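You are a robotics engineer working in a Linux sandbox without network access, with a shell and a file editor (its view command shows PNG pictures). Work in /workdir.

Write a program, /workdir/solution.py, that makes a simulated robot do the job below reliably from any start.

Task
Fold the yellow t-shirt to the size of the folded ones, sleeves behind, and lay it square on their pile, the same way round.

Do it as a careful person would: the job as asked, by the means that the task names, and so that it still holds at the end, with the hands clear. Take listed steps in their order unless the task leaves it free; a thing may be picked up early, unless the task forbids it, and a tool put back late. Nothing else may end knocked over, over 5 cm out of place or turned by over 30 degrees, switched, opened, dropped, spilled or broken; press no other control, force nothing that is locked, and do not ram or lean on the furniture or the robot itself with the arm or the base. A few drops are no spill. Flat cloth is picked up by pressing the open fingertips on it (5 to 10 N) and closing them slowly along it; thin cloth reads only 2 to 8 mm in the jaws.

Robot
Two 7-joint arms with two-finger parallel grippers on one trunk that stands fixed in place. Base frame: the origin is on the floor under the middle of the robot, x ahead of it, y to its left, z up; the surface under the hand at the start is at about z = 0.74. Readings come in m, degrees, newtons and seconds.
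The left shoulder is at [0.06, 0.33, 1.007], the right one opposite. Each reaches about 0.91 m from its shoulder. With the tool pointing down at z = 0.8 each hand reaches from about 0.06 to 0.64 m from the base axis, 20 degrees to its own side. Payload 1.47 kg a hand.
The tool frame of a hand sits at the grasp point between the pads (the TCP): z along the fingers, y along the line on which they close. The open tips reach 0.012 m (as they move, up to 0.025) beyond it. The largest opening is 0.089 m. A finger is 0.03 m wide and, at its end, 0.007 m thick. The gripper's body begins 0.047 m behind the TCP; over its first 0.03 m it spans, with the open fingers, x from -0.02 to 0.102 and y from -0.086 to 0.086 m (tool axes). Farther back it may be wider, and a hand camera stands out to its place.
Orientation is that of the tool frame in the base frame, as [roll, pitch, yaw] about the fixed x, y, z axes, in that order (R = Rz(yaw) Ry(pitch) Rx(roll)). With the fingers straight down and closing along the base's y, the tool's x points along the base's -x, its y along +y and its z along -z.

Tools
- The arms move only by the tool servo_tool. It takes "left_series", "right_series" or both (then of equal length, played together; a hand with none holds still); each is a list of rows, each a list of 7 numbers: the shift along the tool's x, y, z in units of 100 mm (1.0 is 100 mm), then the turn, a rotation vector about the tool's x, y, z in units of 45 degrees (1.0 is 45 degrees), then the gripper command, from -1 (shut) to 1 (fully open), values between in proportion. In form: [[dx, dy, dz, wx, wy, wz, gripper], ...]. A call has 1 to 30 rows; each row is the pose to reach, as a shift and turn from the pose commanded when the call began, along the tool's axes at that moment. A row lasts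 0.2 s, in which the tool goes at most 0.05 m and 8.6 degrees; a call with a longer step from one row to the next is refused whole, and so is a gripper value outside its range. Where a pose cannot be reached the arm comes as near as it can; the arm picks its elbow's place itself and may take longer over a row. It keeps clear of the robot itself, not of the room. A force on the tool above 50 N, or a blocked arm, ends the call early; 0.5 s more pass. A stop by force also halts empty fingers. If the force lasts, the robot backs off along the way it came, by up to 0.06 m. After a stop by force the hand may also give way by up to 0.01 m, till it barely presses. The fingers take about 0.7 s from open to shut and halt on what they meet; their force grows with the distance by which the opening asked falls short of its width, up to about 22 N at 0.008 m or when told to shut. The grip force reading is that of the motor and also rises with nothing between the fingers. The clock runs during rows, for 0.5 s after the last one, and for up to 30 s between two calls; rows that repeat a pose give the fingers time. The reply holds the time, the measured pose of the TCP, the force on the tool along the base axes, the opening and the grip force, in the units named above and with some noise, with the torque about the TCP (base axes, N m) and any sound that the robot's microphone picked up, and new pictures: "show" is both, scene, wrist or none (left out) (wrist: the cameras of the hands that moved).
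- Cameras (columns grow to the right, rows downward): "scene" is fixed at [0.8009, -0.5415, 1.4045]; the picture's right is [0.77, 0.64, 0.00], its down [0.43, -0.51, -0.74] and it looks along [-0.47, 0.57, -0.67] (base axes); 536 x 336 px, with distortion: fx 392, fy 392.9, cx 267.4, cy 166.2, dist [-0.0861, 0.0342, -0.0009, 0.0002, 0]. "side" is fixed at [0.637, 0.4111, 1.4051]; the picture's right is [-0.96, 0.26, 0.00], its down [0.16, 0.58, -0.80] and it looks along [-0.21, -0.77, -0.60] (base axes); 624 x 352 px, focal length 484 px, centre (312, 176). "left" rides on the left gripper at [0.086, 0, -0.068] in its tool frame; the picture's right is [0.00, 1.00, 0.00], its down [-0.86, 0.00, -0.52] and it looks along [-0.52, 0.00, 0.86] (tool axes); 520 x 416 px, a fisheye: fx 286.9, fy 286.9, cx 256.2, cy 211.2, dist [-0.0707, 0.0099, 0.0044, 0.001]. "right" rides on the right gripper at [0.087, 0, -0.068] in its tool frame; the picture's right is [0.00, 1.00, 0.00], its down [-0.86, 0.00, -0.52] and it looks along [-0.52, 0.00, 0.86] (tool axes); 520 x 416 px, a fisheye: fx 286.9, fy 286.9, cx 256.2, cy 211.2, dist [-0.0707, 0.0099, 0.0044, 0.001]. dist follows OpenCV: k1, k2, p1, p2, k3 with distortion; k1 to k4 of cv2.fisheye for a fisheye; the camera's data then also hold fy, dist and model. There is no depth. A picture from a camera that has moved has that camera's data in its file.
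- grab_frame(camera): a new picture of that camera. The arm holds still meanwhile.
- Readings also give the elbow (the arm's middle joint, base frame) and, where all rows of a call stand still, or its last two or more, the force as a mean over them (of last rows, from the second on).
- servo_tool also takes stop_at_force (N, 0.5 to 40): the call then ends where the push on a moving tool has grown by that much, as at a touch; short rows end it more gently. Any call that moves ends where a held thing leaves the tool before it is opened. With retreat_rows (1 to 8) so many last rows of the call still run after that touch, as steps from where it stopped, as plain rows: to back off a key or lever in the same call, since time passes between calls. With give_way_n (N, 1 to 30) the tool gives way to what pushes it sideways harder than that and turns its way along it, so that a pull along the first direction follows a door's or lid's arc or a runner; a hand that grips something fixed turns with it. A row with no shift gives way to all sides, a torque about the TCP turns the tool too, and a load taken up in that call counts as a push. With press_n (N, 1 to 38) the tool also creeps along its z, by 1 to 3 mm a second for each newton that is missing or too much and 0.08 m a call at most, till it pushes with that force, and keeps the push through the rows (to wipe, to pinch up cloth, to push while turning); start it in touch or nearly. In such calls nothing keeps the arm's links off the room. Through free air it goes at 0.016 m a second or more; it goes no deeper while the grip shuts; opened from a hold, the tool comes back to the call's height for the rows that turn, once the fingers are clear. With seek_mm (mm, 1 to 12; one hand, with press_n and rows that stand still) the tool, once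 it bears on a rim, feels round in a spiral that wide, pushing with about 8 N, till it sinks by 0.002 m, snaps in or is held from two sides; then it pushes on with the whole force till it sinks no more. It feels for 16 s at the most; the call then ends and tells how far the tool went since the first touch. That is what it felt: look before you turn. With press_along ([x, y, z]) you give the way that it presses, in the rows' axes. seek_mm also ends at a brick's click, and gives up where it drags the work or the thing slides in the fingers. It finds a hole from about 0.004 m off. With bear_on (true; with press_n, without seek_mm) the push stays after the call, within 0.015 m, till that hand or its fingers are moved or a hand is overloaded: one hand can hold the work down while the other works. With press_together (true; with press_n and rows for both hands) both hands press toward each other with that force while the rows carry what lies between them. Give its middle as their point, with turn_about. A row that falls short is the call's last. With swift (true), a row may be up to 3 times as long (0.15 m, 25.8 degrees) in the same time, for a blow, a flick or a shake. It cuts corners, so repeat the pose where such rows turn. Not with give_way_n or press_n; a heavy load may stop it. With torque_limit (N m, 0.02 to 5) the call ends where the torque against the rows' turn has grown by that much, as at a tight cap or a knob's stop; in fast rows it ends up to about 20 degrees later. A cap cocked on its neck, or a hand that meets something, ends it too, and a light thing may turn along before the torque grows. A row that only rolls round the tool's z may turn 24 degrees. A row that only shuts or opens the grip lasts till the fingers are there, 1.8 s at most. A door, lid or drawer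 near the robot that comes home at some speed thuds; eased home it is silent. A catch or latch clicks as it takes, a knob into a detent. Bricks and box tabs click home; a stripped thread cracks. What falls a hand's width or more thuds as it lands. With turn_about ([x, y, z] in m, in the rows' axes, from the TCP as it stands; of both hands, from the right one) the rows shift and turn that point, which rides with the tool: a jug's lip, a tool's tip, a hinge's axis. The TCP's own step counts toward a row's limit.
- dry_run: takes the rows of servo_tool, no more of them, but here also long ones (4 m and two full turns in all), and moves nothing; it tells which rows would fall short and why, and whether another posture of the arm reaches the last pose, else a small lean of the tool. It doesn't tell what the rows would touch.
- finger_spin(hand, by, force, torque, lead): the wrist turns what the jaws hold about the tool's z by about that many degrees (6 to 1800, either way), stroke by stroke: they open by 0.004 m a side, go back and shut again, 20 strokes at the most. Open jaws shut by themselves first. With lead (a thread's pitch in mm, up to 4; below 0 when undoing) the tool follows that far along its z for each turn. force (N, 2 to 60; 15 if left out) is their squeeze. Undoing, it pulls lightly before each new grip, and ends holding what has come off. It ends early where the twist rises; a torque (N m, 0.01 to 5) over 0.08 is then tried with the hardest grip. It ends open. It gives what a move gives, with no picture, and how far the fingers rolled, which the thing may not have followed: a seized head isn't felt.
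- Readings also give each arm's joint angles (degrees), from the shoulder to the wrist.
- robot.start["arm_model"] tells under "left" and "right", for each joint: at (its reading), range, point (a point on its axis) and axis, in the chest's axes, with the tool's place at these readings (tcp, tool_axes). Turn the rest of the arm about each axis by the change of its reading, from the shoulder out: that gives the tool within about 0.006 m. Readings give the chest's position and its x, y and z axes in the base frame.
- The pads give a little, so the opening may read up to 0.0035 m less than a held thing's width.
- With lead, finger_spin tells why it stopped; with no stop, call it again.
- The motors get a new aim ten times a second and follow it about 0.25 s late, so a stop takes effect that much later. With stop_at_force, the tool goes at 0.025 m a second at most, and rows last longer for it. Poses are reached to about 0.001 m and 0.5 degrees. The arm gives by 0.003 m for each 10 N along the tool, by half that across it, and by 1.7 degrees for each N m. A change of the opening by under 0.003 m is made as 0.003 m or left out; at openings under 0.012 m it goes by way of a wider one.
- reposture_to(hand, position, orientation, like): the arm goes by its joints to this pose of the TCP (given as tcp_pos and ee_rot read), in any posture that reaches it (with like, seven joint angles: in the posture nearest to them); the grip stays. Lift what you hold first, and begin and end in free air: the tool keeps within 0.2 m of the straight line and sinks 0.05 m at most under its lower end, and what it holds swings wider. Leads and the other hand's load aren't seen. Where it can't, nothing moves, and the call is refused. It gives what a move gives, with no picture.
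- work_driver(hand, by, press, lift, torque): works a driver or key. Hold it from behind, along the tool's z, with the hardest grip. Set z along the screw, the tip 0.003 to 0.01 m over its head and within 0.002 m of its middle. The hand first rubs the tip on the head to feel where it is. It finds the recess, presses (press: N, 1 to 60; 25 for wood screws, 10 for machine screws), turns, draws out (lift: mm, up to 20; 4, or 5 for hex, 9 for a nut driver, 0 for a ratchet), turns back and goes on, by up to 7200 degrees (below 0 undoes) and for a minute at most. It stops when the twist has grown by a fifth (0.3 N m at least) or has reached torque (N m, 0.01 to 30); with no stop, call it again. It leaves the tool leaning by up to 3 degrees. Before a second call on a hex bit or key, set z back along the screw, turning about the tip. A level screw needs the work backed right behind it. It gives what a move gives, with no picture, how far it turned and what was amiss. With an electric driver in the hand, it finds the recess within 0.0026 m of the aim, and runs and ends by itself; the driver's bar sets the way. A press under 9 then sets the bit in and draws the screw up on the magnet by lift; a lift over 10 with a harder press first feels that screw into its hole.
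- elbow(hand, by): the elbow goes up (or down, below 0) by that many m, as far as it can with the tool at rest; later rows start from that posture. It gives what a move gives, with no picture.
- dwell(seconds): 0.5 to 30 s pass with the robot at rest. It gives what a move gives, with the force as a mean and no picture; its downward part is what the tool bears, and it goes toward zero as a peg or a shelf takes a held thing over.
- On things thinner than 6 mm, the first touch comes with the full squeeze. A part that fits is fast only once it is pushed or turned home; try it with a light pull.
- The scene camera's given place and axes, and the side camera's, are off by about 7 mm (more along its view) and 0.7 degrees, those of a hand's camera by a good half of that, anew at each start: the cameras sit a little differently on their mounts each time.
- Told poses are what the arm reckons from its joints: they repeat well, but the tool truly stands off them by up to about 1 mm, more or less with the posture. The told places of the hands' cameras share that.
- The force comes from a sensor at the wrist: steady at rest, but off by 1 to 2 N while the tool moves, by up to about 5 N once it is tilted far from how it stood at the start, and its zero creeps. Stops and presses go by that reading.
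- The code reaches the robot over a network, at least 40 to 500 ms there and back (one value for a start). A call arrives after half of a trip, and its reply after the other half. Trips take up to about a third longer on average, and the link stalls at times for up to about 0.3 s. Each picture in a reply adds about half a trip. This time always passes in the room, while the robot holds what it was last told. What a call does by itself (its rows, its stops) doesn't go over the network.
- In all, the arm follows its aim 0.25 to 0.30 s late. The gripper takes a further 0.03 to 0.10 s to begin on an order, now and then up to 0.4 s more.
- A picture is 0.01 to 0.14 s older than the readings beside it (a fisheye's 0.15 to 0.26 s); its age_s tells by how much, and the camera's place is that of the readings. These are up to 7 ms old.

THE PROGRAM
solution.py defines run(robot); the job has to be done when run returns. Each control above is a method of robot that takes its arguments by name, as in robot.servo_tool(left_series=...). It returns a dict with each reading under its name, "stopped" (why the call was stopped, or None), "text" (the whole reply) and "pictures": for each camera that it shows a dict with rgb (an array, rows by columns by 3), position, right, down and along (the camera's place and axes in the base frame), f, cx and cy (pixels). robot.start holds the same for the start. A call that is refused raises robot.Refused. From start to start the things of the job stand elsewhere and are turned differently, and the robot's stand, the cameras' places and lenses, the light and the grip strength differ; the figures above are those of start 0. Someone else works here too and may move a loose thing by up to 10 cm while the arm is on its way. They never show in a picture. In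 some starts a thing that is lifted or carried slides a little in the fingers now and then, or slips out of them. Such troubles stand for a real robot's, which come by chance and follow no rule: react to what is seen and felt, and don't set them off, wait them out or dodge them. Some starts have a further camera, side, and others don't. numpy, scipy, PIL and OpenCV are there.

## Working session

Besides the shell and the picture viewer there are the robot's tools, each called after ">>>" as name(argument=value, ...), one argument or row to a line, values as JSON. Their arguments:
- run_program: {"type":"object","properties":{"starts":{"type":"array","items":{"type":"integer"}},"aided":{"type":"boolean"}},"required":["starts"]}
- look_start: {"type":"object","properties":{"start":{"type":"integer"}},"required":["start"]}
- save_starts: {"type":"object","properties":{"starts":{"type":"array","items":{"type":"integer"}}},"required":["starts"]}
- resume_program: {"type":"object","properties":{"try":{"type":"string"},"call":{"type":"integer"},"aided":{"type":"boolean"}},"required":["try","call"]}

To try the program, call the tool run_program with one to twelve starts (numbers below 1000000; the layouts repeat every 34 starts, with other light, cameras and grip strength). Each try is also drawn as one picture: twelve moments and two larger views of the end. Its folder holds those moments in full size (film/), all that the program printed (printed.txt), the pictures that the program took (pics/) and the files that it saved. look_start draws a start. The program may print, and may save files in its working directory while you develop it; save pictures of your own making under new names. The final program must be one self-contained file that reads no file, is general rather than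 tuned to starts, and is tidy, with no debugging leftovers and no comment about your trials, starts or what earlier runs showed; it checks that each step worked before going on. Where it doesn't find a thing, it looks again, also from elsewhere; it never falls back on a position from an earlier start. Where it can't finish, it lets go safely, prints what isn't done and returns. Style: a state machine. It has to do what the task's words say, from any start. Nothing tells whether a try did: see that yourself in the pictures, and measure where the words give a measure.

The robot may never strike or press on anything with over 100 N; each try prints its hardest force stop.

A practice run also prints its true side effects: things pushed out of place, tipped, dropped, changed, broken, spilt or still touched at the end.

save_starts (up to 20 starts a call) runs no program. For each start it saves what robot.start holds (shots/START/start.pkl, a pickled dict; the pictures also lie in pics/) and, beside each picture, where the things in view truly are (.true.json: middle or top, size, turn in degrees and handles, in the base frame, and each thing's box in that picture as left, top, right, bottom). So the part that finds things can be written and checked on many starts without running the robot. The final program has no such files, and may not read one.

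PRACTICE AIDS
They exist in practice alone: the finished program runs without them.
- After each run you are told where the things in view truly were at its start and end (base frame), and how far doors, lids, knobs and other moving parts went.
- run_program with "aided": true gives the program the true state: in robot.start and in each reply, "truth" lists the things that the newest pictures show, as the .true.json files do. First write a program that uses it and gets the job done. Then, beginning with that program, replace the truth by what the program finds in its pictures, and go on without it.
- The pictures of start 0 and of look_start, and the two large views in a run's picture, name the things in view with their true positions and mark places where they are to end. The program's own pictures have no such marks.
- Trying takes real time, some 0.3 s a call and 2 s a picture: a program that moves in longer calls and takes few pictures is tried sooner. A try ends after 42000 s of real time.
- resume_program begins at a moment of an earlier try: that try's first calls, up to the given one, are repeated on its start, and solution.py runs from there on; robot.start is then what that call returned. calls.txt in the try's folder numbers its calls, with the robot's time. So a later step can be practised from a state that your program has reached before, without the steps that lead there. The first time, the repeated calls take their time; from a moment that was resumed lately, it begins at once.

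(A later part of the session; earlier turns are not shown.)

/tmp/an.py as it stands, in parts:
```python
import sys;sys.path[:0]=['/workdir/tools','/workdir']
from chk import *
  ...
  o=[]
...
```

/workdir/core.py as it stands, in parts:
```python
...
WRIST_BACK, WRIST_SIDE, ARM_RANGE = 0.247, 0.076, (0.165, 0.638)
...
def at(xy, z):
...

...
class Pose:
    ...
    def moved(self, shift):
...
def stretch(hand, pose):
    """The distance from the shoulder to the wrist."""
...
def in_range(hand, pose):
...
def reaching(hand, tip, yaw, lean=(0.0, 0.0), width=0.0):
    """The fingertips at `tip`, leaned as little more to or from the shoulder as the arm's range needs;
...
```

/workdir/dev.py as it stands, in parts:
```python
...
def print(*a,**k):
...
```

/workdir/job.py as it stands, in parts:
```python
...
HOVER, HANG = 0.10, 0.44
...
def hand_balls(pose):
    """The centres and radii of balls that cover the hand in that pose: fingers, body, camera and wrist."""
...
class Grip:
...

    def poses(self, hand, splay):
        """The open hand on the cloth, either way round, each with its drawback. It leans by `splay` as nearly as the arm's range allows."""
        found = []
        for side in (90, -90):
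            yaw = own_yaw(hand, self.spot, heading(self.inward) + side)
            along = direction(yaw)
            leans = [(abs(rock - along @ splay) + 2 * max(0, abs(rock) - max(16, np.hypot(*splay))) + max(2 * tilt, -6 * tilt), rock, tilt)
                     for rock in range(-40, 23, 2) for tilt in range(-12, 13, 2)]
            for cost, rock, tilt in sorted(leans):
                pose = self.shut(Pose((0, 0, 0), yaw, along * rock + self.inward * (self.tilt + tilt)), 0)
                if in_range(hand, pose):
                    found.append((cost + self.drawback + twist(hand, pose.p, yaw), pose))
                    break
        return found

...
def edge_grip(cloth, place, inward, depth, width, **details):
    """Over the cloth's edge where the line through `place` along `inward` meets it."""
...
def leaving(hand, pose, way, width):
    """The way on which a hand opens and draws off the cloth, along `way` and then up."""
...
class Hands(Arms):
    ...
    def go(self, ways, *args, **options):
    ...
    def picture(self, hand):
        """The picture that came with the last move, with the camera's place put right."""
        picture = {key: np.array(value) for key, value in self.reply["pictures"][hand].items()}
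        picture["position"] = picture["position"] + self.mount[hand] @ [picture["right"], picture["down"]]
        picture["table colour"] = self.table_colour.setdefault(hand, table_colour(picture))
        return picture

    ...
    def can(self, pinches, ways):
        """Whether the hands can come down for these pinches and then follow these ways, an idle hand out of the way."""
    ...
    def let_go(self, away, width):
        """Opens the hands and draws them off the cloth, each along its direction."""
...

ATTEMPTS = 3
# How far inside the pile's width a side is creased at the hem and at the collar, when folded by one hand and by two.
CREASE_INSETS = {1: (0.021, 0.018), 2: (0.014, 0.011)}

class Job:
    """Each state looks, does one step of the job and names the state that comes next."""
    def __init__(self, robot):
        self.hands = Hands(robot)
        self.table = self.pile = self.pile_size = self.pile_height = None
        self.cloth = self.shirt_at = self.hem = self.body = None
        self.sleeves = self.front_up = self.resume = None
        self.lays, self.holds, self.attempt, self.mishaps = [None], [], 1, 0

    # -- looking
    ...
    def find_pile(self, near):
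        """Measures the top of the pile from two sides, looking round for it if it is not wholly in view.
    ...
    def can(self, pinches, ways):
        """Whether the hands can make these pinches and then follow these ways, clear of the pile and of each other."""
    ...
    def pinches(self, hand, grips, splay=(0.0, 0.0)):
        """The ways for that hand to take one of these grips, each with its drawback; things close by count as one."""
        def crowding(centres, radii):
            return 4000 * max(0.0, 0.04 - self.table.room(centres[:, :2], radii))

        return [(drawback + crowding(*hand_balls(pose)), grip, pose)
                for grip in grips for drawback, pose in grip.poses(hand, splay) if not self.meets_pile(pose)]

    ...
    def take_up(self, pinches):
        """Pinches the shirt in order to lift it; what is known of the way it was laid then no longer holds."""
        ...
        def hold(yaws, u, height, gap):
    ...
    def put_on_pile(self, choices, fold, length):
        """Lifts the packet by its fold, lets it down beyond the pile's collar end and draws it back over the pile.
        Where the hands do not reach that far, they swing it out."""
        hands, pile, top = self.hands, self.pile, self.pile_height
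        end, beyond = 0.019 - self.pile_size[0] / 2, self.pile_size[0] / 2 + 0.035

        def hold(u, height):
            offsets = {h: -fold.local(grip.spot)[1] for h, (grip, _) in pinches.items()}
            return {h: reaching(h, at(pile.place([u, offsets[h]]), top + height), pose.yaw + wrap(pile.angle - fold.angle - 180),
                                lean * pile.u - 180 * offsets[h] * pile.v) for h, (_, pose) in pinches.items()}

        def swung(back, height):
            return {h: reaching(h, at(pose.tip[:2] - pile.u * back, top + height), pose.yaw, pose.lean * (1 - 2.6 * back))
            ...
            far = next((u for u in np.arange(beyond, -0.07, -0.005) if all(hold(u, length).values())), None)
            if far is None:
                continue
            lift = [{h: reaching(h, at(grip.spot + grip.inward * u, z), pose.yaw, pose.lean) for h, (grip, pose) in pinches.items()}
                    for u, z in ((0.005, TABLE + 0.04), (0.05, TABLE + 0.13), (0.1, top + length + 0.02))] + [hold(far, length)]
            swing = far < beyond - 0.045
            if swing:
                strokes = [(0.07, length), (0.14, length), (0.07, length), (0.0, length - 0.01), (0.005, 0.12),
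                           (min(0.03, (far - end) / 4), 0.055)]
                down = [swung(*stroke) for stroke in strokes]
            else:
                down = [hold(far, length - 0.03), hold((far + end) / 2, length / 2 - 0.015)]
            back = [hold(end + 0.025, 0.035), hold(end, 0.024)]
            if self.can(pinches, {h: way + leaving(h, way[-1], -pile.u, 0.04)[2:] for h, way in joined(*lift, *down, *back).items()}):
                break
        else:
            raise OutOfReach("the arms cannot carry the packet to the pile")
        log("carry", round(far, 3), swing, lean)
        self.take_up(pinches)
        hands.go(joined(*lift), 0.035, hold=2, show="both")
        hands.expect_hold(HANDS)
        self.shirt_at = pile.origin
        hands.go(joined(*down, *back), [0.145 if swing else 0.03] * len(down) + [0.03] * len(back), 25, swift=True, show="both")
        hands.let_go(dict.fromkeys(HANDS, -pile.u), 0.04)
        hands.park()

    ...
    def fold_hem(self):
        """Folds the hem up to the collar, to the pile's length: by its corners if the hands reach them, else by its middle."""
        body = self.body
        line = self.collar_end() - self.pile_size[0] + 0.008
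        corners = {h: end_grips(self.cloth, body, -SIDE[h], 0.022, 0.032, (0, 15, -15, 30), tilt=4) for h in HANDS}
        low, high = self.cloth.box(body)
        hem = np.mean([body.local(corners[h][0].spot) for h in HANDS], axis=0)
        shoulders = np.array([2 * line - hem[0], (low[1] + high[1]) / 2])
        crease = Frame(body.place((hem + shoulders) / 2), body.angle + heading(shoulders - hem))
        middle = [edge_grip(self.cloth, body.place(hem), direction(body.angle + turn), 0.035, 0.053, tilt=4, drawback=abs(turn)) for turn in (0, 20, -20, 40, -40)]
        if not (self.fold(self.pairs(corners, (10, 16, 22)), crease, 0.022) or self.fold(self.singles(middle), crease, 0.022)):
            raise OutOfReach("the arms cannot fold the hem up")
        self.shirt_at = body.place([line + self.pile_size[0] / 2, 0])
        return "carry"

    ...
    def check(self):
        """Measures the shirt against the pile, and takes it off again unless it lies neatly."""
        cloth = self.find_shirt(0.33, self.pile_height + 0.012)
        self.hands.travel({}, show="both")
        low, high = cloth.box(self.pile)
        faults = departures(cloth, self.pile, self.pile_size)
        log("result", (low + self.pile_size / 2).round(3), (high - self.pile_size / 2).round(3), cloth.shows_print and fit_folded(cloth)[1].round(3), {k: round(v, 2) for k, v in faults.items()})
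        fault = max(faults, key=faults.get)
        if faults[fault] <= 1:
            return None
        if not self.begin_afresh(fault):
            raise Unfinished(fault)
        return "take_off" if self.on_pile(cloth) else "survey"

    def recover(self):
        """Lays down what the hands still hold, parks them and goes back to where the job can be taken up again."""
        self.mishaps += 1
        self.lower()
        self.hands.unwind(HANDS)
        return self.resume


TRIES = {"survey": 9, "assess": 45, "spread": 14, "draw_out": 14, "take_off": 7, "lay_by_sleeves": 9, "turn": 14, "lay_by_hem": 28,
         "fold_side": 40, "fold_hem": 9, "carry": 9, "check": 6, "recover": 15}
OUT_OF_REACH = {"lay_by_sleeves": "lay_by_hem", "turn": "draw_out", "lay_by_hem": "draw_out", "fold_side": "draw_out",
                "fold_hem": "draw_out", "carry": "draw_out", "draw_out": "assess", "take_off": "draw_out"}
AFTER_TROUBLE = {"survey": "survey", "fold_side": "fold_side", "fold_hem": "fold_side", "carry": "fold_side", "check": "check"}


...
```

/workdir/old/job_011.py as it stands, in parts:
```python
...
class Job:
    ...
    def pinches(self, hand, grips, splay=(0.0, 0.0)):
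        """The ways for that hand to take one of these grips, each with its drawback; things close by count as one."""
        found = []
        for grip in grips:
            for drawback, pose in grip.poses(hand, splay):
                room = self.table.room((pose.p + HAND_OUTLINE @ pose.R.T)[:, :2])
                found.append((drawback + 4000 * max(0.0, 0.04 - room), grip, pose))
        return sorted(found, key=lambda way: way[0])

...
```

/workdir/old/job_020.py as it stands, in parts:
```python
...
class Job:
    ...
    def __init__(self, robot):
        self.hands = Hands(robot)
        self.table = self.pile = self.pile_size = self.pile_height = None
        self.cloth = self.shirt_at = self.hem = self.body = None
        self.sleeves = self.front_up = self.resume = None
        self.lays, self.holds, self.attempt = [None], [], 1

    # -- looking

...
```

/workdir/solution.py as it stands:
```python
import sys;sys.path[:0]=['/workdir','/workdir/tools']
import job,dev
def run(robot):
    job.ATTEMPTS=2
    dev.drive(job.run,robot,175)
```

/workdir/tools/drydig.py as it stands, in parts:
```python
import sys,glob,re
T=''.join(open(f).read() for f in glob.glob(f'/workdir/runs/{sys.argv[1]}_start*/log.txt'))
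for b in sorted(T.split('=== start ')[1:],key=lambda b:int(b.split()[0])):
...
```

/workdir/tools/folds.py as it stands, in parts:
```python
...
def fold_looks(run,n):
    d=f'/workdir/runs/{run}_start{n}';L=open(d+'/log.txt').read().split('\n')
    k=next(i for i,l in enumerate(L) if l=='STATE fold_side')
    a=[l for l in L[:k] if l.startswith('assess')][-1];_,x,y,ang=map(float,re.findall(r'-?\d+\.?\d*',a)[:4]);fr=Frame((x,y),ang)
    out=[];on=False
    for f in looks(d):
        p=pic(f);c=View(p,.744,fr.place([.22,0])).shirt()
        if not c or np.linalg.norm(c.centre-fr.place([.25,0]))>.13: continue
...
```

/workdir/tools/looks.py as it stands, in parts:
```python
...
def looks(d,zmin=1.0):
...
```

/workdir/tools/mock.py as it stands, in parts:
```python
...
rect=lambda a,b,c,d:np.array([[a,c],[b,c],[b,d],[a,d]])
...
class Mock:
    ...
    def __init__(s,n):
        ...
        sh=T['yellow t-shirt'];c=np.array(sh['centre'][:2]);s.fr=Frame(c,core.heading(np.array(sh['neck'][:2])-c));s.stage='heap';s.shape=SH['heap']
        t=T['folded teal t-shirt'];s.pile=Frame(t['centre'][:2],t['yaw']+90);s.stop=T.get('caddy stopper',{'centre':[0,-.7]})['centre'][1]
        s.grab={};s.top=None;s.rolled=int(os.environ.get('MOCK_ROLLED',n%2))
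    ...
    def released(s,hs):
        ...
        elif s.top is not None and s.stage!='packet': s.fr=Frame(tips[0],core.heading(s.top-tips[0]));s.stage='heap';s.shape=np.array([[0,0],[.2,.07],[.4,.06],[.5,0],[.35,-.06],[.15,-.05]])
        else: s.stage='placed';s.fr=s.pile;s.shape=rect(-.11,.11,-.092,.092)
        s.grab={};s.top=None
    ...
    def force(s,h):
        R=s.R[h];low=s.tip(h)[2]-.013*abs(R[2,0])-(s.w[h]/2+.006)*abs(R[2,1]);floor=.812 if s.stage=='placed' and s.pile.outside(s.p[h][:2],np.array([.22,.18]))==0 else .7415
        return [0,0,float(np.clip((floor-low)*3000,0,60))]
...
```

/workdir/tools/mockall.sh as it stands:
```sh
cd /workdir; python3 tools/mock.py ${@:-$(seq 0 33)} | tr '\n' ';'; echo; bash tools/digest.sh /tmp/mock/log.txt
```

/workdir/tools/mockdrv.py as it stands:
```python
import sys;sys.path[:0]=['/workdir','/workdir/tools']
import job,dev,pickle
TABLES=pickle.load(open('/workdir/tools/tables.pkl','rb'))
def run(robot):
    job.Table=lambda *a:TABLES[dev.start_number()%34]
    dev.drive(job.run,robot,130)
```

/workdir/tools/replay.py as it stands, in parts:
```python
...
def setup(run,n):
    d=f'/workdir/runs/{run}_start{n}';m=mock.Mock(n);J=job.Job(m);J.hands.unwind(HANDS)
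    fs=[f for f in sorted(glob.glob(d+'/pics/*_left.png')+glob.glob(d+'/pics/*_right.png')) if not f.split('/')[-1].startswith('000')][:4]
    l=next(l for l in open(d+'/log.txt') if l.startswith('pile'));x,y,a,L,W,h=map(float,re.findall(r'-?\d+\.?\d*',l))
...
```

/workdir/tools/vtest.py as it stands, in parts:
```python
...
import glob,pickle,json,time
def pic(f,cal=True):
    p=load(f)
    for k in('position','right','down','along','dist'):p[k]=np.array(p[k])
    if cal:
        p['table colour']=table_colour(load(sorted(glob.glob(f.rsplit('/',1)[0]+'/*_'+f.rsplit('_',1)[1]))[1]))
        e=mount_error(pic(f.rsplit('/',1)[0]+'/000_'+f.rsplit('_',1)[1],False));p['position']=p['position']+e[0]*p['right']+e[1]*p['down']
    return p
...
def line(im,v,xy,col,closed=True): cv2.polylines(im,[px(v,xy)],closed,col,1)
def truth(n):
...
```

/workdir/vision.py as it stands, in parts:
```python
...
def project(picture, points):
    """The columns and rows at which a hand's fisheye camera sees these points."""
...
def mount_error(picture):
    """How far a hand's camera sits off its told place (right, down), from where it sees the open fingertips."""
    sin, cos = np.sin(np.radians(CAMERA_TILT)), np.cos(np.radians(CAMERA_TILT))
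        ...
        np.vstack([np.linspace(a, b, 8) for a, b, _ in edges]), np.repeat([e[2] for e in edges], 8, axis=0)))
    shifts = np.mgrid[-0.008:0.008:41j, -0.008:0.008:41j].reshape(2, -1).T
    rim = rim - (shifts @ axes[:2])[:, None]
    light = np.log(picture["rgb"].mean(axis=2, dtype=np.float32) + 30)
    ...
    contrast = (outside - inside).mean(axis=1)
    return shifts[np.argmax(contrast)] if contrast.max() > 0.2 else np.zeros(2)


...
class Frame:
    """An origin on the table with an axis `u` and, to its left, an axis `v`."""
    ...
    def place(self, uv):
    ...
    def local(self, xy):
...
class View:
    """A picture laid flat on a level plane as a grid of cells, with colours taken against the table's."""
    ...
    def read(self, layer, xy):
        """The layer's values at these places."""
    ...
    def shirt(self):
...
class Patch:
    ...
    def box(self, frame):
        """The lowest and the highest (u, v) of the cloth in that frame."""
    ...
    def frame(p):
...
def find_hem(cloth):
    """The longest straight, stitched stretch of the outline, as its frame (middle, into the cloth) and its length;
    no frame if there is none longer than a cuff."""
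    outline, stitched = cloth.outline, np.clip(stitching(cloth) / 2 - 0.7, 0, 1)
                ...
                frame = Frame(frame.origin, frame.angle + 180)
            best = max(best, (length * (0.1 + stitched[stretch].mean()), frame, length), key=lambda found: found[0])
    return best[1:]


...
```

```bash
cd /workdir; python3 /tmp/an.py x 1 y; cat > /tmp/an2.py <<'E'
import sys;sys.path[:0]=['/workdir/tools','/workdir']
from vtest import *
import re
def mount3(picture):
    sin, cos = np.sin(np.radians(CAMERA_TILT)), np.cos(np.radians(CAMERA_TILT))
    axes = np.array([[0.0, 1.0, 0.0], [-cos, 0.0, -sin], [-sin, 0.0, cos]])
    camera = {**picture, "position": CAMERA_AT, "right": axes[0], "down": axes[1], "along": axes[2]}
    edges = [((-15, 45.5, -10), (-15, 45.5, 12), (0, -1, 0)), ((-15, 45.5, 12), (15, 45.5, 12), (0, -1, 0)),
             ((15, 47, 12), (15, 51, 12), (1, 0, 0.6)), ((15, 53, 12), (15, 53, -2), (0, 1, 0))]
    rim, out = (np.vstack([part, part * [1, -1, 1]]) / 1000 for part in (
        np.vstack([np.linspace(a, b, 8) for a, b, _ in edges]), np.repeat([e[2] for e in edges], 8, axis=0)))
    shifts = np.mgrid[-0.008:0.008:33j, -0.008:0.008:33j,-.014:.014:29j].reshape(3, -1).T
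    rim = rim - (shifts @ axes)[:, None]
    light = np.log(picture["rgb"].mean(axis=2, dtype=np.float32) + 30)
    outside, inside = (cv2.remap(light, *project(camera, rim + s * 0.7 * out), cv2.INTER_LINEAR) for s in (1, -1))
    contrast = (outside - inside).mean(axis=1)
    return shifts[np.argmax(contrast)],contrast.max()
X=[]
for d in sorted(glob.glob('/workdir/runs/02[2]_start*')+glob.glob('/workdir/runs/01[5679]_start*')):
    try: H=[float(l.split()[-1]) for l in open(d+'/log.txt') if l.startswith('pile')]
    except Exception: continue
    if not H: continue
    p=pic(d+'/pics/000_left.png',False);t=time.time();e,c=mount3(p)
    X.append((np.mean(H)-.802,*e,*mount_error(p),c))
X=np.array(X);print(len(X),time.time()-t);print((X[:,:6]*1000).round(1)[np.argsort(X[:,0])][::2].tolist());print(np.corrcoef(X.T)[0].round(2),X.std(0).round(4),X.mean(0).round(4))
E
python3 /tmp/an2.py
```

```text
022 170 angle 5.0 print v -7 L(fold,collar) R(fold,collar) [73, 90, -87, -80]
022 175 angle 2.3 print v -8 L(fold,collar) R(fold,collar) [79, 98, -89, -95]
022 178 angle 3.7 print v -4 L(fold,collar) R(fold,collar) [78, 94, -77, -74]
022 183 angle 4.2 print v 4 L(fold,collar) R(fold,collar) [79, 95, -74, -75]
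022 184 angle -1.5 print v -1 L(fold,collar) R(fold,collar) [88, 92, -76, -89]
022 186 angle 4.8 print v -14 L(fold,collar) R(fold,collar) [76, 93, -85, -78]
022 187 angle 2.0 print v 4 L(fold,collar) R(fold,collar) [84, 94, -72, -74]
022 191 angle 3.2 print v 0 L(fold,collar) R(fold,collar) [82, 95, -78, -76]
022 195 angle 3.5 print v -15 L(fold,collar) R(fold,collar) [89, 106, -87, -84]
022 200 angle 3.1 print v 7 L(fold,collar) R(fold,collar) [85, 96, -84, -80]
022 202 angle -0.8 print v -15 L(fold,collar) R(fold,collar) [71, 51, -86, -41]
019 101 angle 3.8 print v -14 L(fold,collar) R(fold,collar) [87, 106, -91, -92]
019 134 angle -2.1 print v -17 L(fold,collar) R(fold,collar) [78, 35, -84, -41]
019 41 angle 1.4 print v -8 L(fold,collar) R(fold,collar) [70, 73, -76, -65]
019 42 angle -2.6 print v -4 L(fold,collar) R(fold,collar) [81, 86, -83, -96]
019 50 angle 0.5 print v 12 L(fold,collar) R(fold,collar) [83, 86, -83, -81]
019 65 angle 0.1 print v -8 L(fold,collar) R(fold,collar) [75, 80, -79, -78]
019 70 angle 1.3 print v -5 L(fold,collar) R(fold,collar) [84, 77, -92, -82]
019 94 angle 0.7 print v 6 L(fold,collar) R(fold,collar) [83, 89, -82, -90]
019 97 angle 2.4 print v -1 L(fold,collar) R(fold,collar) [82, 119, -76, -95]
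019 98 angle 3.1 print v 2 L(fold,collar) R(fold,collar) [83, 96, -89, -91]
59 0.5890257358551025
[[-15.2, -0.5, 0.0, -11.0, -0.8, -5.6], [-13.0, -2.0, -2.0, -6.0, -4.0, -0.8], [-11.4, 2.5, -8.0, -10.0, -2.0, -6.8], [-10.4, 4.5, 3.0, -5.0, 2.0, 4.0], [-9.9, 3.5, -1.5, -6.0, 3.6, -4.8], [-9.2, -2.0, -3.0, -3.0, -3.2, -2.4], [-9.0, -3.0, 0.5, -4.0, -4.4, 1.2], [-8.9, 4.5, -8.0, -7.0, 1.6, -6.4], [-8.5, -1.5, -1.5, -5.0, -3.2, -0.8], [-7.7, 1.0, 1.5, -3.0, 2.0, 1.6], [-7.0, -1.5, -1.5, -2.0, -1.2, -1.6], [-6.7, 3.0, -0.5, -2.0, 2.8, -0.8], [-5.6, 3.0, -2.5, 0.0, 3.2, -2.8], [-5.2, 0.5, 1.5, -1.0, 0.4, 1.6], [-5.0, 0.5, -1.5, -3.0, -0.8, -1.2], [-3.8, 1.0, -5.0, 0.0, 0.8, -4.8], [-3.4, 1.0, -4.5, -2.0, 0.8, -4.8], [-2.5, 1.0, -4.0, 6.0, 3.6, -5.2], [-1.8, 3.0, -2.5, 1.0, 2.8, -2.8], [-1.2, 1.5, 1.0, 2.0, 1.6, 1.2], [-1.0, 1.0, -5.0, 4.0, 2.8, -6.4], [-0.9, 3.5, 1.0, 2.0, 4.4, 0.4], [-0.4, 1.0, -1.0, 4.0, 2.8, -2.0], [0.0, -1.0, -1.0, 5.0, 1.2, -2.0], [0.9, -0.5, 0.5, 2.0, 0.0, 0.8], [1.0, -3.0, -3.5, 5.0, -0.8, -4.8], [3.0, 0.5, -1.5, 1.0, 0.8, -1.6], [3.5, 4.0, -3.5, 10.0, -1.2, -5.6], [3.6, -1.0, 1.5, 8.0, 2.4, 0.0], [4.1, -4.5, 2.5, 8.0, -0.8, 0.8]]
[ 1.   -0.23  0.02  0.94  0.08  0.1  -0.  ] [0.005  0.0026 0.0029 0.005  0.0027 0.0029 0.0995] [-4.400e-03  7.000e-04 -1.900e-03 -6.000e-04  9.000e-04 -2.400e-03
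  9.853e-01]
```

```bash
cd /workdir; grep -H '^note' runs/01[123]_start*/log.txt | sed 's#runs/##;s#/log.txt:note##' | cut -c1-150 | head -60; sed -n 60,68p runs/022_start203/log.txt | cut -c1-200; grep edge runs/022_start203/log.txt | head -1; cat tools/looks.py
```

```text
011_start0 G rows 3 t 1.80 True u 0.049 h 0.06 lean [26, 65] hemL [0.033, 0.005] hemR [0.045, 0.005] neck [0.067, -0.035]
011_start0 F rows 3 t 1.70 True u 0.039 h 0.059 lean [25, 63] hemL [0.068, 0.005] hemR [0.075, -0.01] neck [0.115, -0.057]
011_start0 A rows 4 t 2.00 True u 0.038 h 0.059 lean [25, 63] hemL [0.007, 0.005] hemR [0.031, 0.01] neck [0.049, 0.005]
011_start0 S rows 5 t 1.80 True u 0.038 h 0.059 lean [25, 63] hemL [0.026, 0.005] hemR [0.032, 0.015] neck [0.063, 0.005]
011_start0 D55 rows 6 t 2.20 True u 0.038 h 0.062 lean [52, 63] hemL [0.094, -0.05] hemR [0.089, -0.056] neck [0.124, -0.057]
011_start0 B55 rows 5 t 2.30 True u 0.039 h 0.06 lean [52, 63] hemL [0.013, 0.005] hemR [0.024, 0.005] neck [0.053, 0.005]
011_start0 E rows 6 t 3.10 True u 0.038 h 0.059 lean [25, 63] hemL [-0.002, 0.005] hemR [0.013, 0.005] neck [0.061, 0.005]
011_start0 H rows 4 t 1.90 True u 0.009 h 0.059 lean [23, 58] hemL [0.046, 0.007] hemR [0.048, 0.005] neck [0.086, 0.006]
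011_start0 A55 rows 4 t 2.60 True u 0.038 h 0.061 lean [52, 62] hemL [0.067, 0.005] hemR [0.066, -0.008] neck [0.1, -0.057]
011_start0 start u -0.172 h 0.226 lean [10, 26] hemL [-0.016, 0.037] hemR [-0.038, 0.039] neck [0.006, 0.019]
011_start1 hang0 u -0.0 h 0.22 lean [10, 14] hemL [-0.026, 0.032] hemR [-0.032, 0.043] neck [0.037, 0.013]
011_start1 hang25 u 0.0 h 0.223 lean [27, 27] hemL [-0.006, 0.032] hemR [-0.018, 0.041] neck [0.035, 0.013]
011_start1 hang50 u -0.0 h 0.225 lean [51, 51] hemL [0.002, 0.033] hemR [-0.011, 0.042] neck [0.044, 0.018]
011_start1 A55 rows 4 t 2.60 True u -0.03 h 0.059 lean [42, 51] hemL [0.023, 0.013] hemR [0.024, 0.02] neck [0.036, 0.013]
011_start1 D55 rows 6 t 2.60 True u -0.03 h 0.06 lean [42, 52] hemL [0.029, 0.013] hemR [0.018, 0.013] neck [0.094, 0.013]
011_start14 start u 0.16 h 0.222 lean [27, 26] hemL [-0.017, 0.036] hemR [-0.02, 0.029] neck [0.028, 0.016]
011_start17 start u 0.159 h 0.218 lean [27, 60] hemL [-0.004, 0.035] hemR [-0.004, 0.046] neck [0.037, 0.018]
011_start18 S rows 5 t 2.30 True u 0.041 h 0.06 lean [25, 65] hemL [0.028, 0.011] hemR [0.02, 0.011] neck [0.094, -0.052]
011_start18 F55 rows 3 t 2.00 True u 0.04 h 0.062 lean [52, 65] hemL [0.061, 0.01] hemR [0.056, 0.01] neck [0.124, -0.051]
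011_start18 A55 rows 4 t 2.70 True u 0.04 h 0.062 lean [51, 64] hemL [0.06, 0.001] hemR [0.057, 0.011] neck [0.112, -0.051]
011_start18 H rows 4 t 2.90 True u 0.01 h 0.059 lean [23, 60] hemL [0.028, 0.01] hemR [0.055, 0.011] neck [0.112, -0.015]
011_start18 D rows 6 t 2.50 True u 0.039 h 0.06 lean [25, 66] hemL [0.083, -0.013] hemR [0.084, -0.049] neck [0.14, -0.051]
011_start18 G55 rows 3 t 4.50 True u 0.05 h 0.061 lean [53, 66] hemL [-0.016, 0.011] hemR [-0.049, 0.011] neck [-0.019, 0.011]
011_start18 B rows 5 t 2.50 True u 0.039 h 0.059 lean [25, 65] hemL [0.017, 0.011] hemR [0.016, 0.01] neck [0.082, -0.006]
011_start18 C rows 5 t 2.30 True u 0.04 h 0.059 lean [25, 65] hemL [-0.003, 0.011] hemR [0.009, 0.019] neck [0.081, -0.01]
011_start18 E55 rows 6 t 2.70 True u 0.04 h 0.062 lean [52, 64] hemL [-0.019, 0.011] hemR [-0.038, 0.01] neck [0.045, 0.011]
011_start18 start u -0.17 h 0.218 lean [10, 27] hemL [-0.023, 0.037] hemR [-0.051, 0.035] neck [0.014, 0.001]
011_start26 start u 0.16 h 0.239 lean [27, 31] hemL [-0.019, 0.035] hemR [-0.018, 0.064] neck [0.001, 0.014]
011_start27 start u 0.158 h 0.225 lean [27, 52] hemL [-0.01, 0.046] hemR [0.004, 0.061] neck [0.023, 0.015]
011_start33 D rows 6 t 2.20 True u -0.0 h 0.061 lean [25, 66] hemL [0.088, 0.009] hemR [0.101, 0.01] neck [0.144, -0.049]
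011_start33 A55 rows 4 t 1.90 True u -0.001 h 0.063 lean [52, 66] hemL [0.056, 0.009] hemR [0.05, 0.009] neck [0.107, 0.01]
011_start33 G rows 3 t 1.70 True u 0.01 h 0.063 lean [26, 69] hemL [0.003, 0.009] hemR [-0.0, 0.009] neck [0.008, 0.009]
011_start33 B rows 5 t 2.10 True u -0.001 h 0.059 lean [25, 66] hemL [0.054, 0.009] hemR [0.018, 0.011] neck [0.093, 0.009]
011_start33 A rows 4 t 2.40 True u -0.001 h 0.06 lean [25, 66] hemL [0.062, 0.009] hemR [0.038, 0.009] neck [0.118, -0.0]
011_start33 H rows 4 t 1.90 True u -0.031 h 0.061 lean [23, 61] hemL [0.086, 0.009] hemR [0.062, 0.009] neck [0.157, 0.006]
011_start33 E rows 6 t 2.60 True u -0.001 h 0.06 lean [25, 66] hemL [0.067, 0.009] hemR [0.043, 0.008] neck [0.126, -0.01]
011_start33 F rows 3 t 1.80 True u -0.002 h 0.059 lean [25, 66] hemL [0.041, 0.009] hemR [0.058, 0.009] neck [0.07, 0.009]
011_start33 S rows 5 t 1.80 True u -0.001 h 0.059 lean [25, 66] hemL [0.029, 0.009] hemR [0.025, 0.008] neck [0.085, 0.009]
011_start33 start u -0.21 h 0.22 lean [10, 27] hemL [-0.046, 0.047] hemR [-0.038, 0.047] neck [0.003, 0.001]
011_start6 start u 0.16 h 0.233 lean [27, 47] hemL [-0.004, 0.029] hemR [-0.017, 0.075] neck [0.035, 0.026]
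#41 [133.8|5063] l(0.369,0.223,0.777) w4.5 F(0.1,-0.6,-0.1) j(-55,79,90) r(0.368,-0.263,0.777) w3.9 F(0.3,0.7,0.1) j(-33,48,93)
#42 [135.6|5124] l(0.329,0.223,0.878) w30.5 F(0.3,0.0,0.1) j(-26,48,83) r(0.329,-0.263,0.878) w30.0 F(0.9,-0.2,-0.1) j(-21,36,83)
STATE assess
#43 [137.8|5133] l(0.271,0.499,1.131) w88.8 F(0.0,0.0,-0.1) j(-28,-6,6) r(0.500,-0.020,1.159) w88.8 F(0.6,-0.5,0.1) j(-7,52,44)
#44 [140.9|5141] l(0.271,0.499,1.131) w88.8 F(-0.1,0.0,-0.4) j(-28,-6,6) r(0.271,-0.500,1.130) w88.8 F(0.4,-0.3,0.2) j(-37,-1,1)
#45 [143.9|5150] r(0.398,-0.010,1.221) w88.8 F(0.5,-1.0,-0.3) j(-31,68,38)
#46 [146.5|5157] l(0.271,0.499,1.130) w88.8 F(0.1,-0.1,-0.2) j(-28,-6,6) r(0.270,-0.501,1.130) w88.8 F(0.3,-0.1,0.3) j(-38,-1,0)
assess fit 0.57 [ 0.504 -0.171] 105 print False False len 0.319 hem (array([ 0.352, -0.047]), 0) area 0.0957
STATE lay_by_hem
edge 0.32399999999999995
"looks.py run_dir... : prints the pictures taken from over the shirt (camera looking along -x slightly, high)"
import sys,glob,json,numpy as np
def looks(d,zmin=1.0):
    out=[]
    for f in sorted(glob.glob(d+'/pics/*_left.json')+glob.glob(d+'/pics/*_right.json')):
        p=json.load(open(f));a=np.array(p['along']);pos=np.array(p['position'])
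        if int(f.split('/')[-1][:3])>8 and pos[2]>zmin and abs(a[1])<.03 and -.47<a[0]<-.2 and pos[0]>.41 and abs(p['right'][1]+1)<.01: out.append(f[:-5]+'.png')
    return out
if __name__=='__main__':
    for d in sys.argv[1:]: print(*looks(d))
```

```bash
cd /workdir; cp vision.py old/vision_022.py; python3 - <<'E'
s=open('vision.py').read()
def rep(a,b,n=1):
    global s
    assert s.count(a)==n,(a,s.count(a))
    s=s.replace(a,b)
rep('(right, down), from','(right, down, along), from')
rep('np.mgrid[-0.008:0.008:41j, -0.008:0.008:41j].reshape(2, -1).T','np.mgrid[-0.008:0.008:33j, -0.008:0.008:33j, -0.014:0.014:29j].reshape(3, -1).T')
rep('(shifts @ axes[:2])','(shifts @ axes)')
rep('np.zeros(2)','np.zeros(3)')
open('vision.py','w').write(s)
s=open('job.py').read()
rep('self.mount[hand] @ [picture["right"], picture["down"]]','self.mount[hand] @ [picture[axis] for axis in ("right", "down", "along")]')
open('job.py','w').write(s)
s=open('tools/vtest.py').read()
rep("+e[1]*p['down']","+e[1]*p['down']+e[2]*p['along']")
rep("e=mount_error(pic(f.rsplit('/',1)[0]+'/000_'+f.rsplit('_',1)[1],False));","e=mount(f.rsplit('/',1)[0]+'/000_'+f.rsplit('_',1)[1]);")
rep("def pic(f,","import functools\nmount=functools.lru_cache(None)(lambda f:mount_error(pic(f,False)))\ndef pic(f,")
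open('tools/vtest.py','w').write(s)
E
cat > /tmp/an3.py <<'E'
import sys;sys.path[:0]=['/workdir/tools','/workdir']
from vtest import *
import re,job,types
job.log=lambda *a:None
X=[]
for d in sorted(glob.glob('/workdir/runs/02[2]_start*')+glob.glob('/workdir/runs/01[5679]_start*')):
    n=int(d.split('start')[1])
    try: P=[l for l in open(d+'/log.txt') if l.startswith('pile')][0]
    except Exception: continue
    old=list(map(float,re.findall(r'-?\d+\.?\d*',P)))
    fs=[f for f in sorted(glob.glob(d+'/pics/*_left.png'))[1:7]]
    ps=[pic(f) for f in fs];ps=[p for p in ps if abs(p['position'][2]-1.22)<.045 and abs(abs(p['position'][1]-old[1])-.09)<.035][-2:]
    if len(ps)<2: print('skip',d);continue
    J=job.Job.__new__(job.Job);it=iter(ps);J.hands=types.SimpleNamespace(look_at=lambda *a:next(it))
    try: J.find_pile(np.array(old[:2]))
    except Exception as e: print('err',d,repr(e));continue
    t=truth(n)['folded teal t-shirt'];fr=Frame(t['centre'][:2],t['yaw']+90)
    X.append([*fr.local(old[:2]),*old[3:5],old[5]-.802,*fr.local(J.pile.origin),*J.pile_size,J.pile_height-.802,*(np.array(old[:2])-fr.origin),*(J.pile.origin-fr.origin)])
X=np.array(X)*1000;print(len(X));print('mean',X.mean(0).round(1));print('std ',X.std(0).round(1));print('min ',X.min(0).round(1));print('max ',X.max(0).round(1))
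E
python3 /tmp/an3.py
```

```text
59
mean [ 1.300e+00 -5.000e-01  2.274e+02  1.885e+02 -4.200e+00  1.000e+00
 -2.000e-01  2.274e+02  1.885e+02 -3.500e+00  1.500e+00 -3.000e-01
  1.200e+00 -1.000e-01]
std  [3.  2.7 1.1 0.9 4.9 1.9 2.1 1.1 0.9 1.7 3.  2.6 1.8 2.1]
min  [ -6.4  -6.1 224.7 186.7 -15.   -2.7  -4.8 224.  186.1  -7.6  -6.5  -5.2
  -2.7  -4.3]
max  [  8.6   7.4 230.  190.7   5.2   4.9   3.5 229.7 190.3   0.3   8.6   7.8
   5.1   3.4]
```

```bash
cd /workdir; cat > /tmp/an4.py <<'E'
import sys;sys.path[:0]=['/workdir/tools','/workdir']
from vtest import *
from looks import looks
from multiprocessing import Pool
def one(d):
    o=[]
    for f in looks(d,1.14):
        p=pic(f);c=View(p,.744,(p['position'][0]+.03,p['position'][1])).shirt()
        if not c or c.cut_off or c.area<.06: continue
        hem,L=find_hem(c)
        if hem:
            q=hem.local(c.outline);w=np.ptp(q[q[:,0]<.04,1]);o.append((round(w,3),round(L,3),f[14:]))
    return o
R=sorted(sum(Pool(4).map(one,glob.glob('/workdir/runs/022_start*')+glob.glob('/workdir/runs/01[1059]_start*')),[]))
print(len(R));print(R[-12:])
E
timeout 560 python3 /tmp/an4.py
```

```text
481
[(np.float64(0.432), np.float64(0.288), '019_start97/pics/113_right.png'), (np.float64(0.435), np.float64(0.306), '015_start55/pics/099_left.png'), (np.float64(0.436), np.float64(0.318), '015_start55/pics/087_right.png'), (np.float64(0.436), np.float64(0.332), '019_start97/pics/094_right.png'), (np.float64(0.437), np.float64(0.311), '022_start170/pics/126_right.png'), (np.float64(0.437), np.float64(0.32), '015_start34/pics/119_right.png'), (np.float64(0.44), np.float64(0.299), '022_start186/pics/094_right.png'), (np.float64(0.44), np.float64(0.313), '015_start66/pics/171_left.png'), (np.float64(0.441), np.float64(0.295), '015_start60/pics/122_right.png'),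 (np.float64(0.48), np.float64(0.234), '010_start0/pics/048_right.png'), (np.float64(0.524), np.float64(0.329), '022_start203/pics/076_right.png'), (np.float64(0.529), np.float64(0.32), '022_start203/pics/062_right.png')]
```

```bash
cd /workdir; sed -i 's/print(len(R));print(R\[-12:\])/print([(float(a),float(b),c.replace("_start","s").replace("pics\/","")[:-8]) for a,b,c in R if .345<a<.428]);print(np.histogram([r[0] for r in R],np.arange(.2,.56,.02))[0])/' /tmp/an4.py; timeout 560 python3 /tmp/an4.py
```

```text
[(0.349, 0.181, '019s70/040_r'), (0.349, 0.217, '011s30/076_r'), (0.353, 0.203, '011s1/140_r'), (0.357, 0.152, '019s95/115_r'), (0.376, 0.316, '010s33/104_'), (0.387, 0.237, '010s1/047_r'), (0.391, 0.29, '019s134/064_'), (0.397, 0.263, '015s40/098_r'), (0.419, 0.274, '010s14/080_r'), (0.427, 0.286, '019s68/110_r')]
[  9  44  54  22  40 130 129   5   1   3   1   8   3   0   1   0   2]
```

```bash
cd /workdir; python3 - <<'E'
def rep(a,b,n=1):
    global s
    assert s.count(a)==n,(a,s.count(a))
    s=s.replace(a,b)
s=open('vision.py').read()
rep('''    no frame if there is none longer than a cuff."""''','''    no frame if there is none longer than a cuff, or only part of an edge that is too long for the hem."""''')
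rep('''            best = max(best, (length * (0.1 + stitched[stretch].mean()), frame, length), key=lambda found: found[0])
''','''            u, v = frame.local(outline).T
            if np.ptp(v[u < 0.04]) < 0.41:
                best = max(best, (length * (0.1 + stitched[stretch].mean()), frame, length), key=lambda found: found[0])
''')
open('vision.py','w').write(s)
s=open('job.py').read()
rep('''    def poses(self, hand, splay):''','''    def keep_beyond(self, x):
        """Moves the grip away from the robot until both fingers come down beyond that line."""
        shift = [max(0.0, x - min(self.inner[0], self.outer[0])), 0.0]
        self.inner, self.outer, self.spot = self.inner + shift, self.outer + shift, self.spot + shift

    def poses(self, hand, splay=(0.0, 0.0)):''')
rep('''each with its drawback; things close by count as one."""''','''each with its drawback; things close by count as one.
        No finger comes down beside the table, where it would catch on the edge."""''')
rep('''        return [(drawback + crowding(*hand_balls(pose)), grip, pose)''','''        for grip in grips:
            grip.keep_beyond(self.table.edge + 0.01)
        return [(drawback + crowding(*hand_balls(pose)), grip, pose)''')
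rep('''        Where the hands do not reach that far, they swing it out."""
        hands, pile, top = self.hands, self.pile, self.pile_height
        end, beyond = 0.019 - self.pile_size[0] / 2''','''        Where the hands do not reach that far, they swing it out. They aim a little to the right, as the flap that lies inside swells."""
        hands, pile, top = self.hands, Frame(self.pile.place([0, -0.004]), self.pile.angle - 2), self.pile_height
        end, beyond = 0.021 - self.pile_size[0] / 2''')
rep('''(min(0.03, (far - end) / 4), 0.055)]''','''(min(0.03, (far - end) / 4), max(0.055, 0.55 * (far - end)))]''')
rep('''hold(end + 0.025, 0.035), hold(end, 0.024)]''','''hold(end + 0.025, 0.037), hold(end, 0.026)]''')
rep('''self.pile_size[0] + 0.008
''','''self.pile_size[0] + 0.011
''')
rep('''        self.shirt_at = pile.origin
''','''        self.shirt_at, self.pulls = pile.origin, 0
''')
rep('''self.attempt, self.mishaps = [None], [], 1, 0
''','''self.attempt = [None], [], 1
        self.mishaps = self.pulls = 0
''')
rep('''        fault = max(faults, key=faults.get)
''','''        if cloth.shows_print and 0.015 < self.pile_size[0] / 2 - high[0] < 0.06 and self.pulls < 2:
            return "straighten"
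        fault = max(faults, key=faults.get)
''')
rep('''    def recover(self):''','''    def straighten(self):
        """Draws a collar that has landed short up to the pile's end, which also pulls the shirt smooth."""
        hands, pile, top = self.hands, self.pile, self.pile_height
        self.pulls += 1
        end = self.cloth.box(pile)[1][0]
        grip = edge_grip(self.cloth, pile.place([end - 0.02, 0]), -pile.u, S["depth"], S["depth"] + 0.014, tilt=S["tilt"], z=top + 0.005)
        pull = (self.pile_size[0] / 2 - end + S["extra"]) * pile.u
        for _, pose in sorted(grip.poses("left"), key=lambda found: found[0]):
            way = [reaching("left", at(grip.spot + share * pull, top + 0.022), pose.yaw, pose.lean - share * 18 * pile.u) for share in (0.2, 1)]
            if hands.can({"left": (grip, pose)}, {"left": way + leaving("left", way[-1], pile.u, 0.025)[2:]}):
                self.take_up({"left": (grip, pose)})
                hands.go({"left": way}, 0.012)
                hands.let_go({"left": pile.u}, 0.025)
                break
        return "check"

    def recover(self):''')
rep('''ATTEMPTS = 3
''','''ATTEMPTS = 3
S = dict(depth=0.022, tilt=4, extra=0.005)
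''')
rep('''"carry": 9, "check": 6, "recover": 15}''','''"carry": 9, "check": 15, "straighten": 8, "recover": 15}''')
rep('''"carry": "fold_side", "check": "check"}''','''"carry": "fold_side",
                 "check": "check", "straighten": "check"}''')
open('job.py','w').write(s)
s=open('tools/mock.py').read()
rep("else: s.stage='placed';s.fr=s.pile;s.shape=rect(-.11,.11,-.092,.092)","else: short=float(os.environ.get('MOCK_SHORT',0))*(s.stage!='placed');s.stage='placed';s.fr=s.pile;s.shape=rect(-.11-short/2,.11-short,-.092,.092)")
rep("floor=.812 if","floor=.806 if")
open('tools/mock.py','w').write(s)
E
MOCK_SHORT=0.022 MOCK_FILE=/workdir/tools/mockdrv.py timeout 550 python3 tools/mock.py 0 13 14 32 33 | tr '\n' ';'; grep -E "^(===|TROUBLE|Trace|.*Error|ATTEMPT|UNFIN|carry)" /tmp/mock/log.txt | cut -c1-100; grep -A9 'STATE straighten' /tmp/mock/log.txt | cut -c1-130 | sed -n 1,60p | grep -E "STATE|pinch|dry"; grep -A9 'STATE straighten' /tmp/mock/log.txt | cut -c1-130 | tail -21 | head -10
```

```text
Attempt 1: it is off the pile's edges.;Attempt 2: it is off the pile's edges.;Attempt 3: it is off the pile's edges.;The shirt is not folded on the pile: it is off the pile's edges.;0 placed 580;Attempt 1: it is off the pile's edges.;Attempt 2: it is off the pile's edges.;Attempt 3: it is off the pile's edges.;The shirt is not folded on the pile: it is off the pile's edges.;13 placed 609;14 placed 170;32 placed 175;Attempt 1: it is off the pile's edges.;Attempt 2: it is off the pile's edges.;Attempt 3: it is off the pile's edges.;The shirt is not folded on the pile: it is off the pile's edges.;33 placed 618;=== start 0
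carry 0.075 True 25
ATTEMPT 1 it is off the pile's edges
carry 0.075 True 25
ATTEMPT 2 it is off the pile's edges
carry 0.075 True 25
ATTEMPT 3 it is off the pile's edges
UNFINISHED it is off the pile's edges
=== start 13
carry 0.116 False 25
ATTEMPT 1 it is off the pile's edges
carry 0.116 False 25
ATTEMPT 2 it is off the pile's edges
carry 0.116 False 25
ATTEMPT 3 it is off the pile's edges
UNFINISHED it is off the pile's edges
=== start 14
TROUBLE lay_by_sleeves: the arms cannot take the shirt up by these corners
carry 0.151 False 25
=== start 32
carry -0.047 True 25
=== start 33
carry 0.036 True 25
ATTEMPT 1 it is off the pile's edges
carry 0.036 True 25
ATTEMPT 2 it is off the pile's edges
carry 0.036 True 25
ATTEMPT 3 it is off the pile's edges
UNFINISHED it is off the pile's edges
STATE straighten
#95 dry: left hand would fall short: row 2 stretch 0.656 [0.75314531 0.30642752 0.93340685]
#96 dry: left hand would fall short: row 2 stretch 0.656 [0.75314531 0.30642752 0.93340685]
STATE check
STATE straighten
#99 dry: left hand would fall short: row 2 stretch 0.656 [0.75304169 0.30632619 0.93344454]
#100 dry: left hand would fall short: row 2 stretch 0.656 [0.75304169 0.30632619 0.93344454]
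STATE check
STATE take_off
STATE straighten
#210 dry: left hand would fall short: row 2 stretch 0.657 [0.75377775 0.30690345 0.93325531]
#211 dry: left hand would fall short: row 2 stretch 0.657 [0.75377775 0.30690345 0.93325531]
STATE check
STATE straighten
#214 dry: left hand would fall short: row 2 stretch 0.656 [0.75297857 0.30637379 0.93323154]
#215 dry: left hand would fall short: row 2 stretch 0.656 [0.75297857 0.30637379 0.93323154]
STATE check
STATE take_off
STATE straighten
#325 dry: left hand would fall short: row 2 stretch 0.657 [0.75350823 0.3069983  0.93319456]
#326 dry: left hand would fall short: row 2 stretch 0.657 [0.75350823 0.3069983  0.93319456]
STATE check
STATE straighten
#329 dry: left hand would fall short: row 2 stretch 0.657 [0.7530102  0.30666338 0.93317036]
#330 dry: left hand would fall short: row 2 stretch 0.657 [0.7530102  0.30666338 0.93317036]
STATE check
STATE straighten
#95 dry: left hand would fall short: row 2 stretch 0.657 [0.7514646  0.31784194 0.93299133]
#96 dry: left hand would fall short: row 2 stretch 0.657 [0.7514646  0.31784194 0.93299133]
STATE check
ATTEMPT 2 it is off the pile's edges
STATE take_off
#226 [401.1|18] l(0.582,0.390,1.129) w88.8 F(0.0,0.0,0.0) j(0,0,0) 
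--
STATE straighten
#337 dry: left hand would fall short: row 2 stretch 0.652 [0.75349697 0.38858309 0.93170278]
#338 dry: left hand would fall short: row 2 stretch 0.652 [0.75349697 0.38858309 0.93170278]
STATE check
#339 [607.3|27] l(0.581,0.391,1.059) w88.8 F(0.0,0.0,0.0) j(0,0,0) 
#340 [608.6|27] l(0.270,0.500,1.130) w88.8 F(0.0,0.0,0.0) j(0,0,0) 
```

```bash
cd /workdir; python3 - <<'E'
def rep(a,b,n=1):
    global s
    assert s.count(a)==n,(a,s.count(a))
    s=s.replace(a,b)
s=open('job.py').read()
rep('''                if in_range(hand, pose):
''','''                if in_range(hand, pose) and stretch(hand, pose.moved([0, 0, HOVER])) < ARM_RANGE[1] + 0.009:
''')
rep('''            if hands.can({"left": (grip, pose)}''','''            log("pull", np.linalg.norm(pull).round(3), [q and round(q.lean @ pile.u) for q in way])
            if hands.can({"left": (grip, pose)}''')
open('job.py','w').write(s)
E
MOCK_SHORT=0.022 MOCK_FILE=/workdir/tools/mockdrv.py timeout 550 python3 tools/mock.py 0 13 14 32 33 | tr '\n' ';'; grep -A9 'STATE straighten' /tmp/mock/log.txt | cut -c1-130 | sed -n 1,60p | grep -E "STATE|pinch|dry|pull"; grep -A9 'STATE straighten' /tmp/mock/log.txt | cut -c1-130 | tail -21 | head -10
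```

```text
0 placed 183;13 placed 193;14 placed 170;32 placed 175;33 placed 195;STATE straighten
pull 0.031 [-8, -7]
pinch {'left': ([0.736, 0.296], -149, 121, -4, 4)}
STATE straighten
pull 0.031 [-6, 0]
pinch {'left': ([0.732, 0.319], 176, 266, -2, 2)}
STATE straighten
pull 0.031 [-8, -22]
pinch {'left': ([0.471, 0.314], 174, 264, 0, 4)}
STATE straighten
pull 0.034 [-8, -10]
pinch {'left': ([0.644, 0.539], -152, 298, 0, 4)}
STATE straighten
pull 0.032 [-4, 2]
pinch {'left': ([0.735, 0.389], 179, 269, 0, 0)}
STATE straighten
pull 0.034 [-8, -10]
pinch {'left': ([0.644, 0.539], -152, 298, 0, 4)}
#91 [162.7|6] l(0.662,0.548,0.933) w35.9 F(0.0,0.0,0.0) j(0,0,0) 
#92 [163.8|6] l(0.661,0.548,0.847) w35.9 F(0.0,0.0,0.0) j(0,0,0) 
#93 [164.9|6] l(0.661,0.549,0.833) w35.9 F(0.0,0.0,0.0) j(0,0,0) 
#94 [165.8|6] l(0.661,0.549,0.831) w35.9 F(0.0,0.0,2.1) j(0,0,0) 
#95 [167.9|6] l(0.646,0.540,0.829) w6.0 F(0.0,0.0,6.1) j(0,0,0) 
#96 [169.6|6] l(0.677,0.558,0.850) w6.0 F(0.0,0.0,0.0) j(0,0,0) 
#97 [171.3|6] l(0.706,0.574,0.952) w24.9 F(0.0,0.0,0.0) j(0,0,0) 
```

```bash
cd /workdir; cat > tools/ends.py <<'E'
"ends.py RUN [starts]: true hem corners, sleeve tips and neck in the true pile frame (mm) at each check"
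import sys,json,glob,re,numpy as np;sys.path[:0]=['/workdir']
from vision import Frame
run=sys.argv[1]
for d in [f'/workdir/runs/{run}_start{n}' for n in sys.argv[2:]] or sorted(glob.glob(f'/workdir/runs/{run}_start*')):
    T=[json.loads(l) for l in open(d+'/truth.jsonl')];L=open(d+'/log.txt').read().split('\n')
    for i,l in enumerate(L):
        if l=='STATE check':
            c=int(re.match(r'#(\d+)',next(x for x in L[i:] if x.startswith('#')))[1])
            y=[t for t in T if t['name'].startswith('yellow') and t['call']<=c][-1];P=[t for t in T if t['name'].startswith('folded teal')];p=[t for t in P if t['call']<=c+1][-1]
            fr=Frame(P[0]['centre'][:2],P[0]['yaw']+90);f=lambda q:[int(1000*x) for x in(*fr.local(q[:2]),q[2]-.802)]
            print(d.split('start')[1],'hem',*map(f,y['own_corners'][:2]),'neck',f(y['neck']),'mid',f(y['centre']),'teal',f(p['centre'])[:2])
E
python3 tools/ends.py 022 2>&1 | head -14; python3 tools/ends.py 019 134
```

```text
170 hem [95, 46, 4] [85, -13, 9] neck [99, -15, 3] mid [-17, -5, 15] teal [0, 0]
175 hem [88, 54, 8] [87, -45, 6] neck [113, -14, 0] mid [-2, -5, 13] teal [0, 0]
178 hem [77, 27, 5] [69, -13, 5] neck [104, 4, 2] mid [-8, 0, 17] teal [0, 0]
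183 hem [91, 51, 9] [68, 0, 14] neck [108, -3, 7] mid [-6, 4, 16] teal [-26, 0]
184 hem [96, 51, 7] [85, -18, 10] neck [104, -10, 2] mid [-10, 3, 13] teal [0, 0]
186 hem [90, 46, 7] [88, -10, 7] neck [92, -8, 11] mid [-22, 0, 13] teal [0, 0]
187 hem [89, 46, 7] [82, -21, 9] neck [86, -2, 5] mid [-19, 4, 14] teal [0, 0]
191 hem [83, 45, 5] [82, -43, 8] neck [98, 5, 2] mid [-14, 3, 14] teal [0, 0]
195 hem [79, 74, 8] [67, -17, 8] neck [105, -7, 2] mid [-15, 0, 14] teal [0, 0]
200 hem [89, 42, 12] [74, -36, 3] neck [96, 4, 10] mid [-15, 2, 13] teal [0, 0]
202 hem [43, 23, 6] [43, -19, 4] neck [78, -21, 2] mid [-37, -6, 19] teal [0, 0]
134 hem [13, 26, 2] [-11, -7, 5] neck [73, -18, 2] mid [-52, -7, 16] teal [0, 0]
```

```bash
cd /workdir; ls runs/022_start202/pics | grep -E '^1(1[5-9]|2[0-7]).*png' | tr '\n' ' '; python3 - <<'E'
import cv2,glob
fs=[f for f in sorted(glob.glob('/workdir/runs/022_start202/pics/12[0-6]_*.png')) if 'right' not in f]
ims=[cv2.resize(cv2.imread(f),(520,400)) for f in fs][-6:]
import numpy as np
while len(ims)<6: ims.append(ims[0]*0)
cv2.imwrite('/workdir/v/a.png',np.vstack([np.hstack(ims[:3]),np.hstack(ims[3:])]));print(fs[-6:])
E
```

```text
115_left.png 115_right.png 118_left.png 118_right.png 119_left.png 119_right.png 120_left.png 120_right.png 120_scene.png 121_left.png 121_right.png 121_scene.png 125_left.png 126_left.png 126_scene.png 127_left.png ['/workdir/runs/022_start202/pics/120_scene.png', '/workdir/runs/022_start202/pics/121_left.png', '/workdir/runs/022_start202/pics/121_scene.png', '/workdir/runs/022_start202/pics/125_left.png', '/workdir/runs/022_start202/pics/126_left.png', '/workdir/runs/022_start202/pics/126_scene.png']
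```

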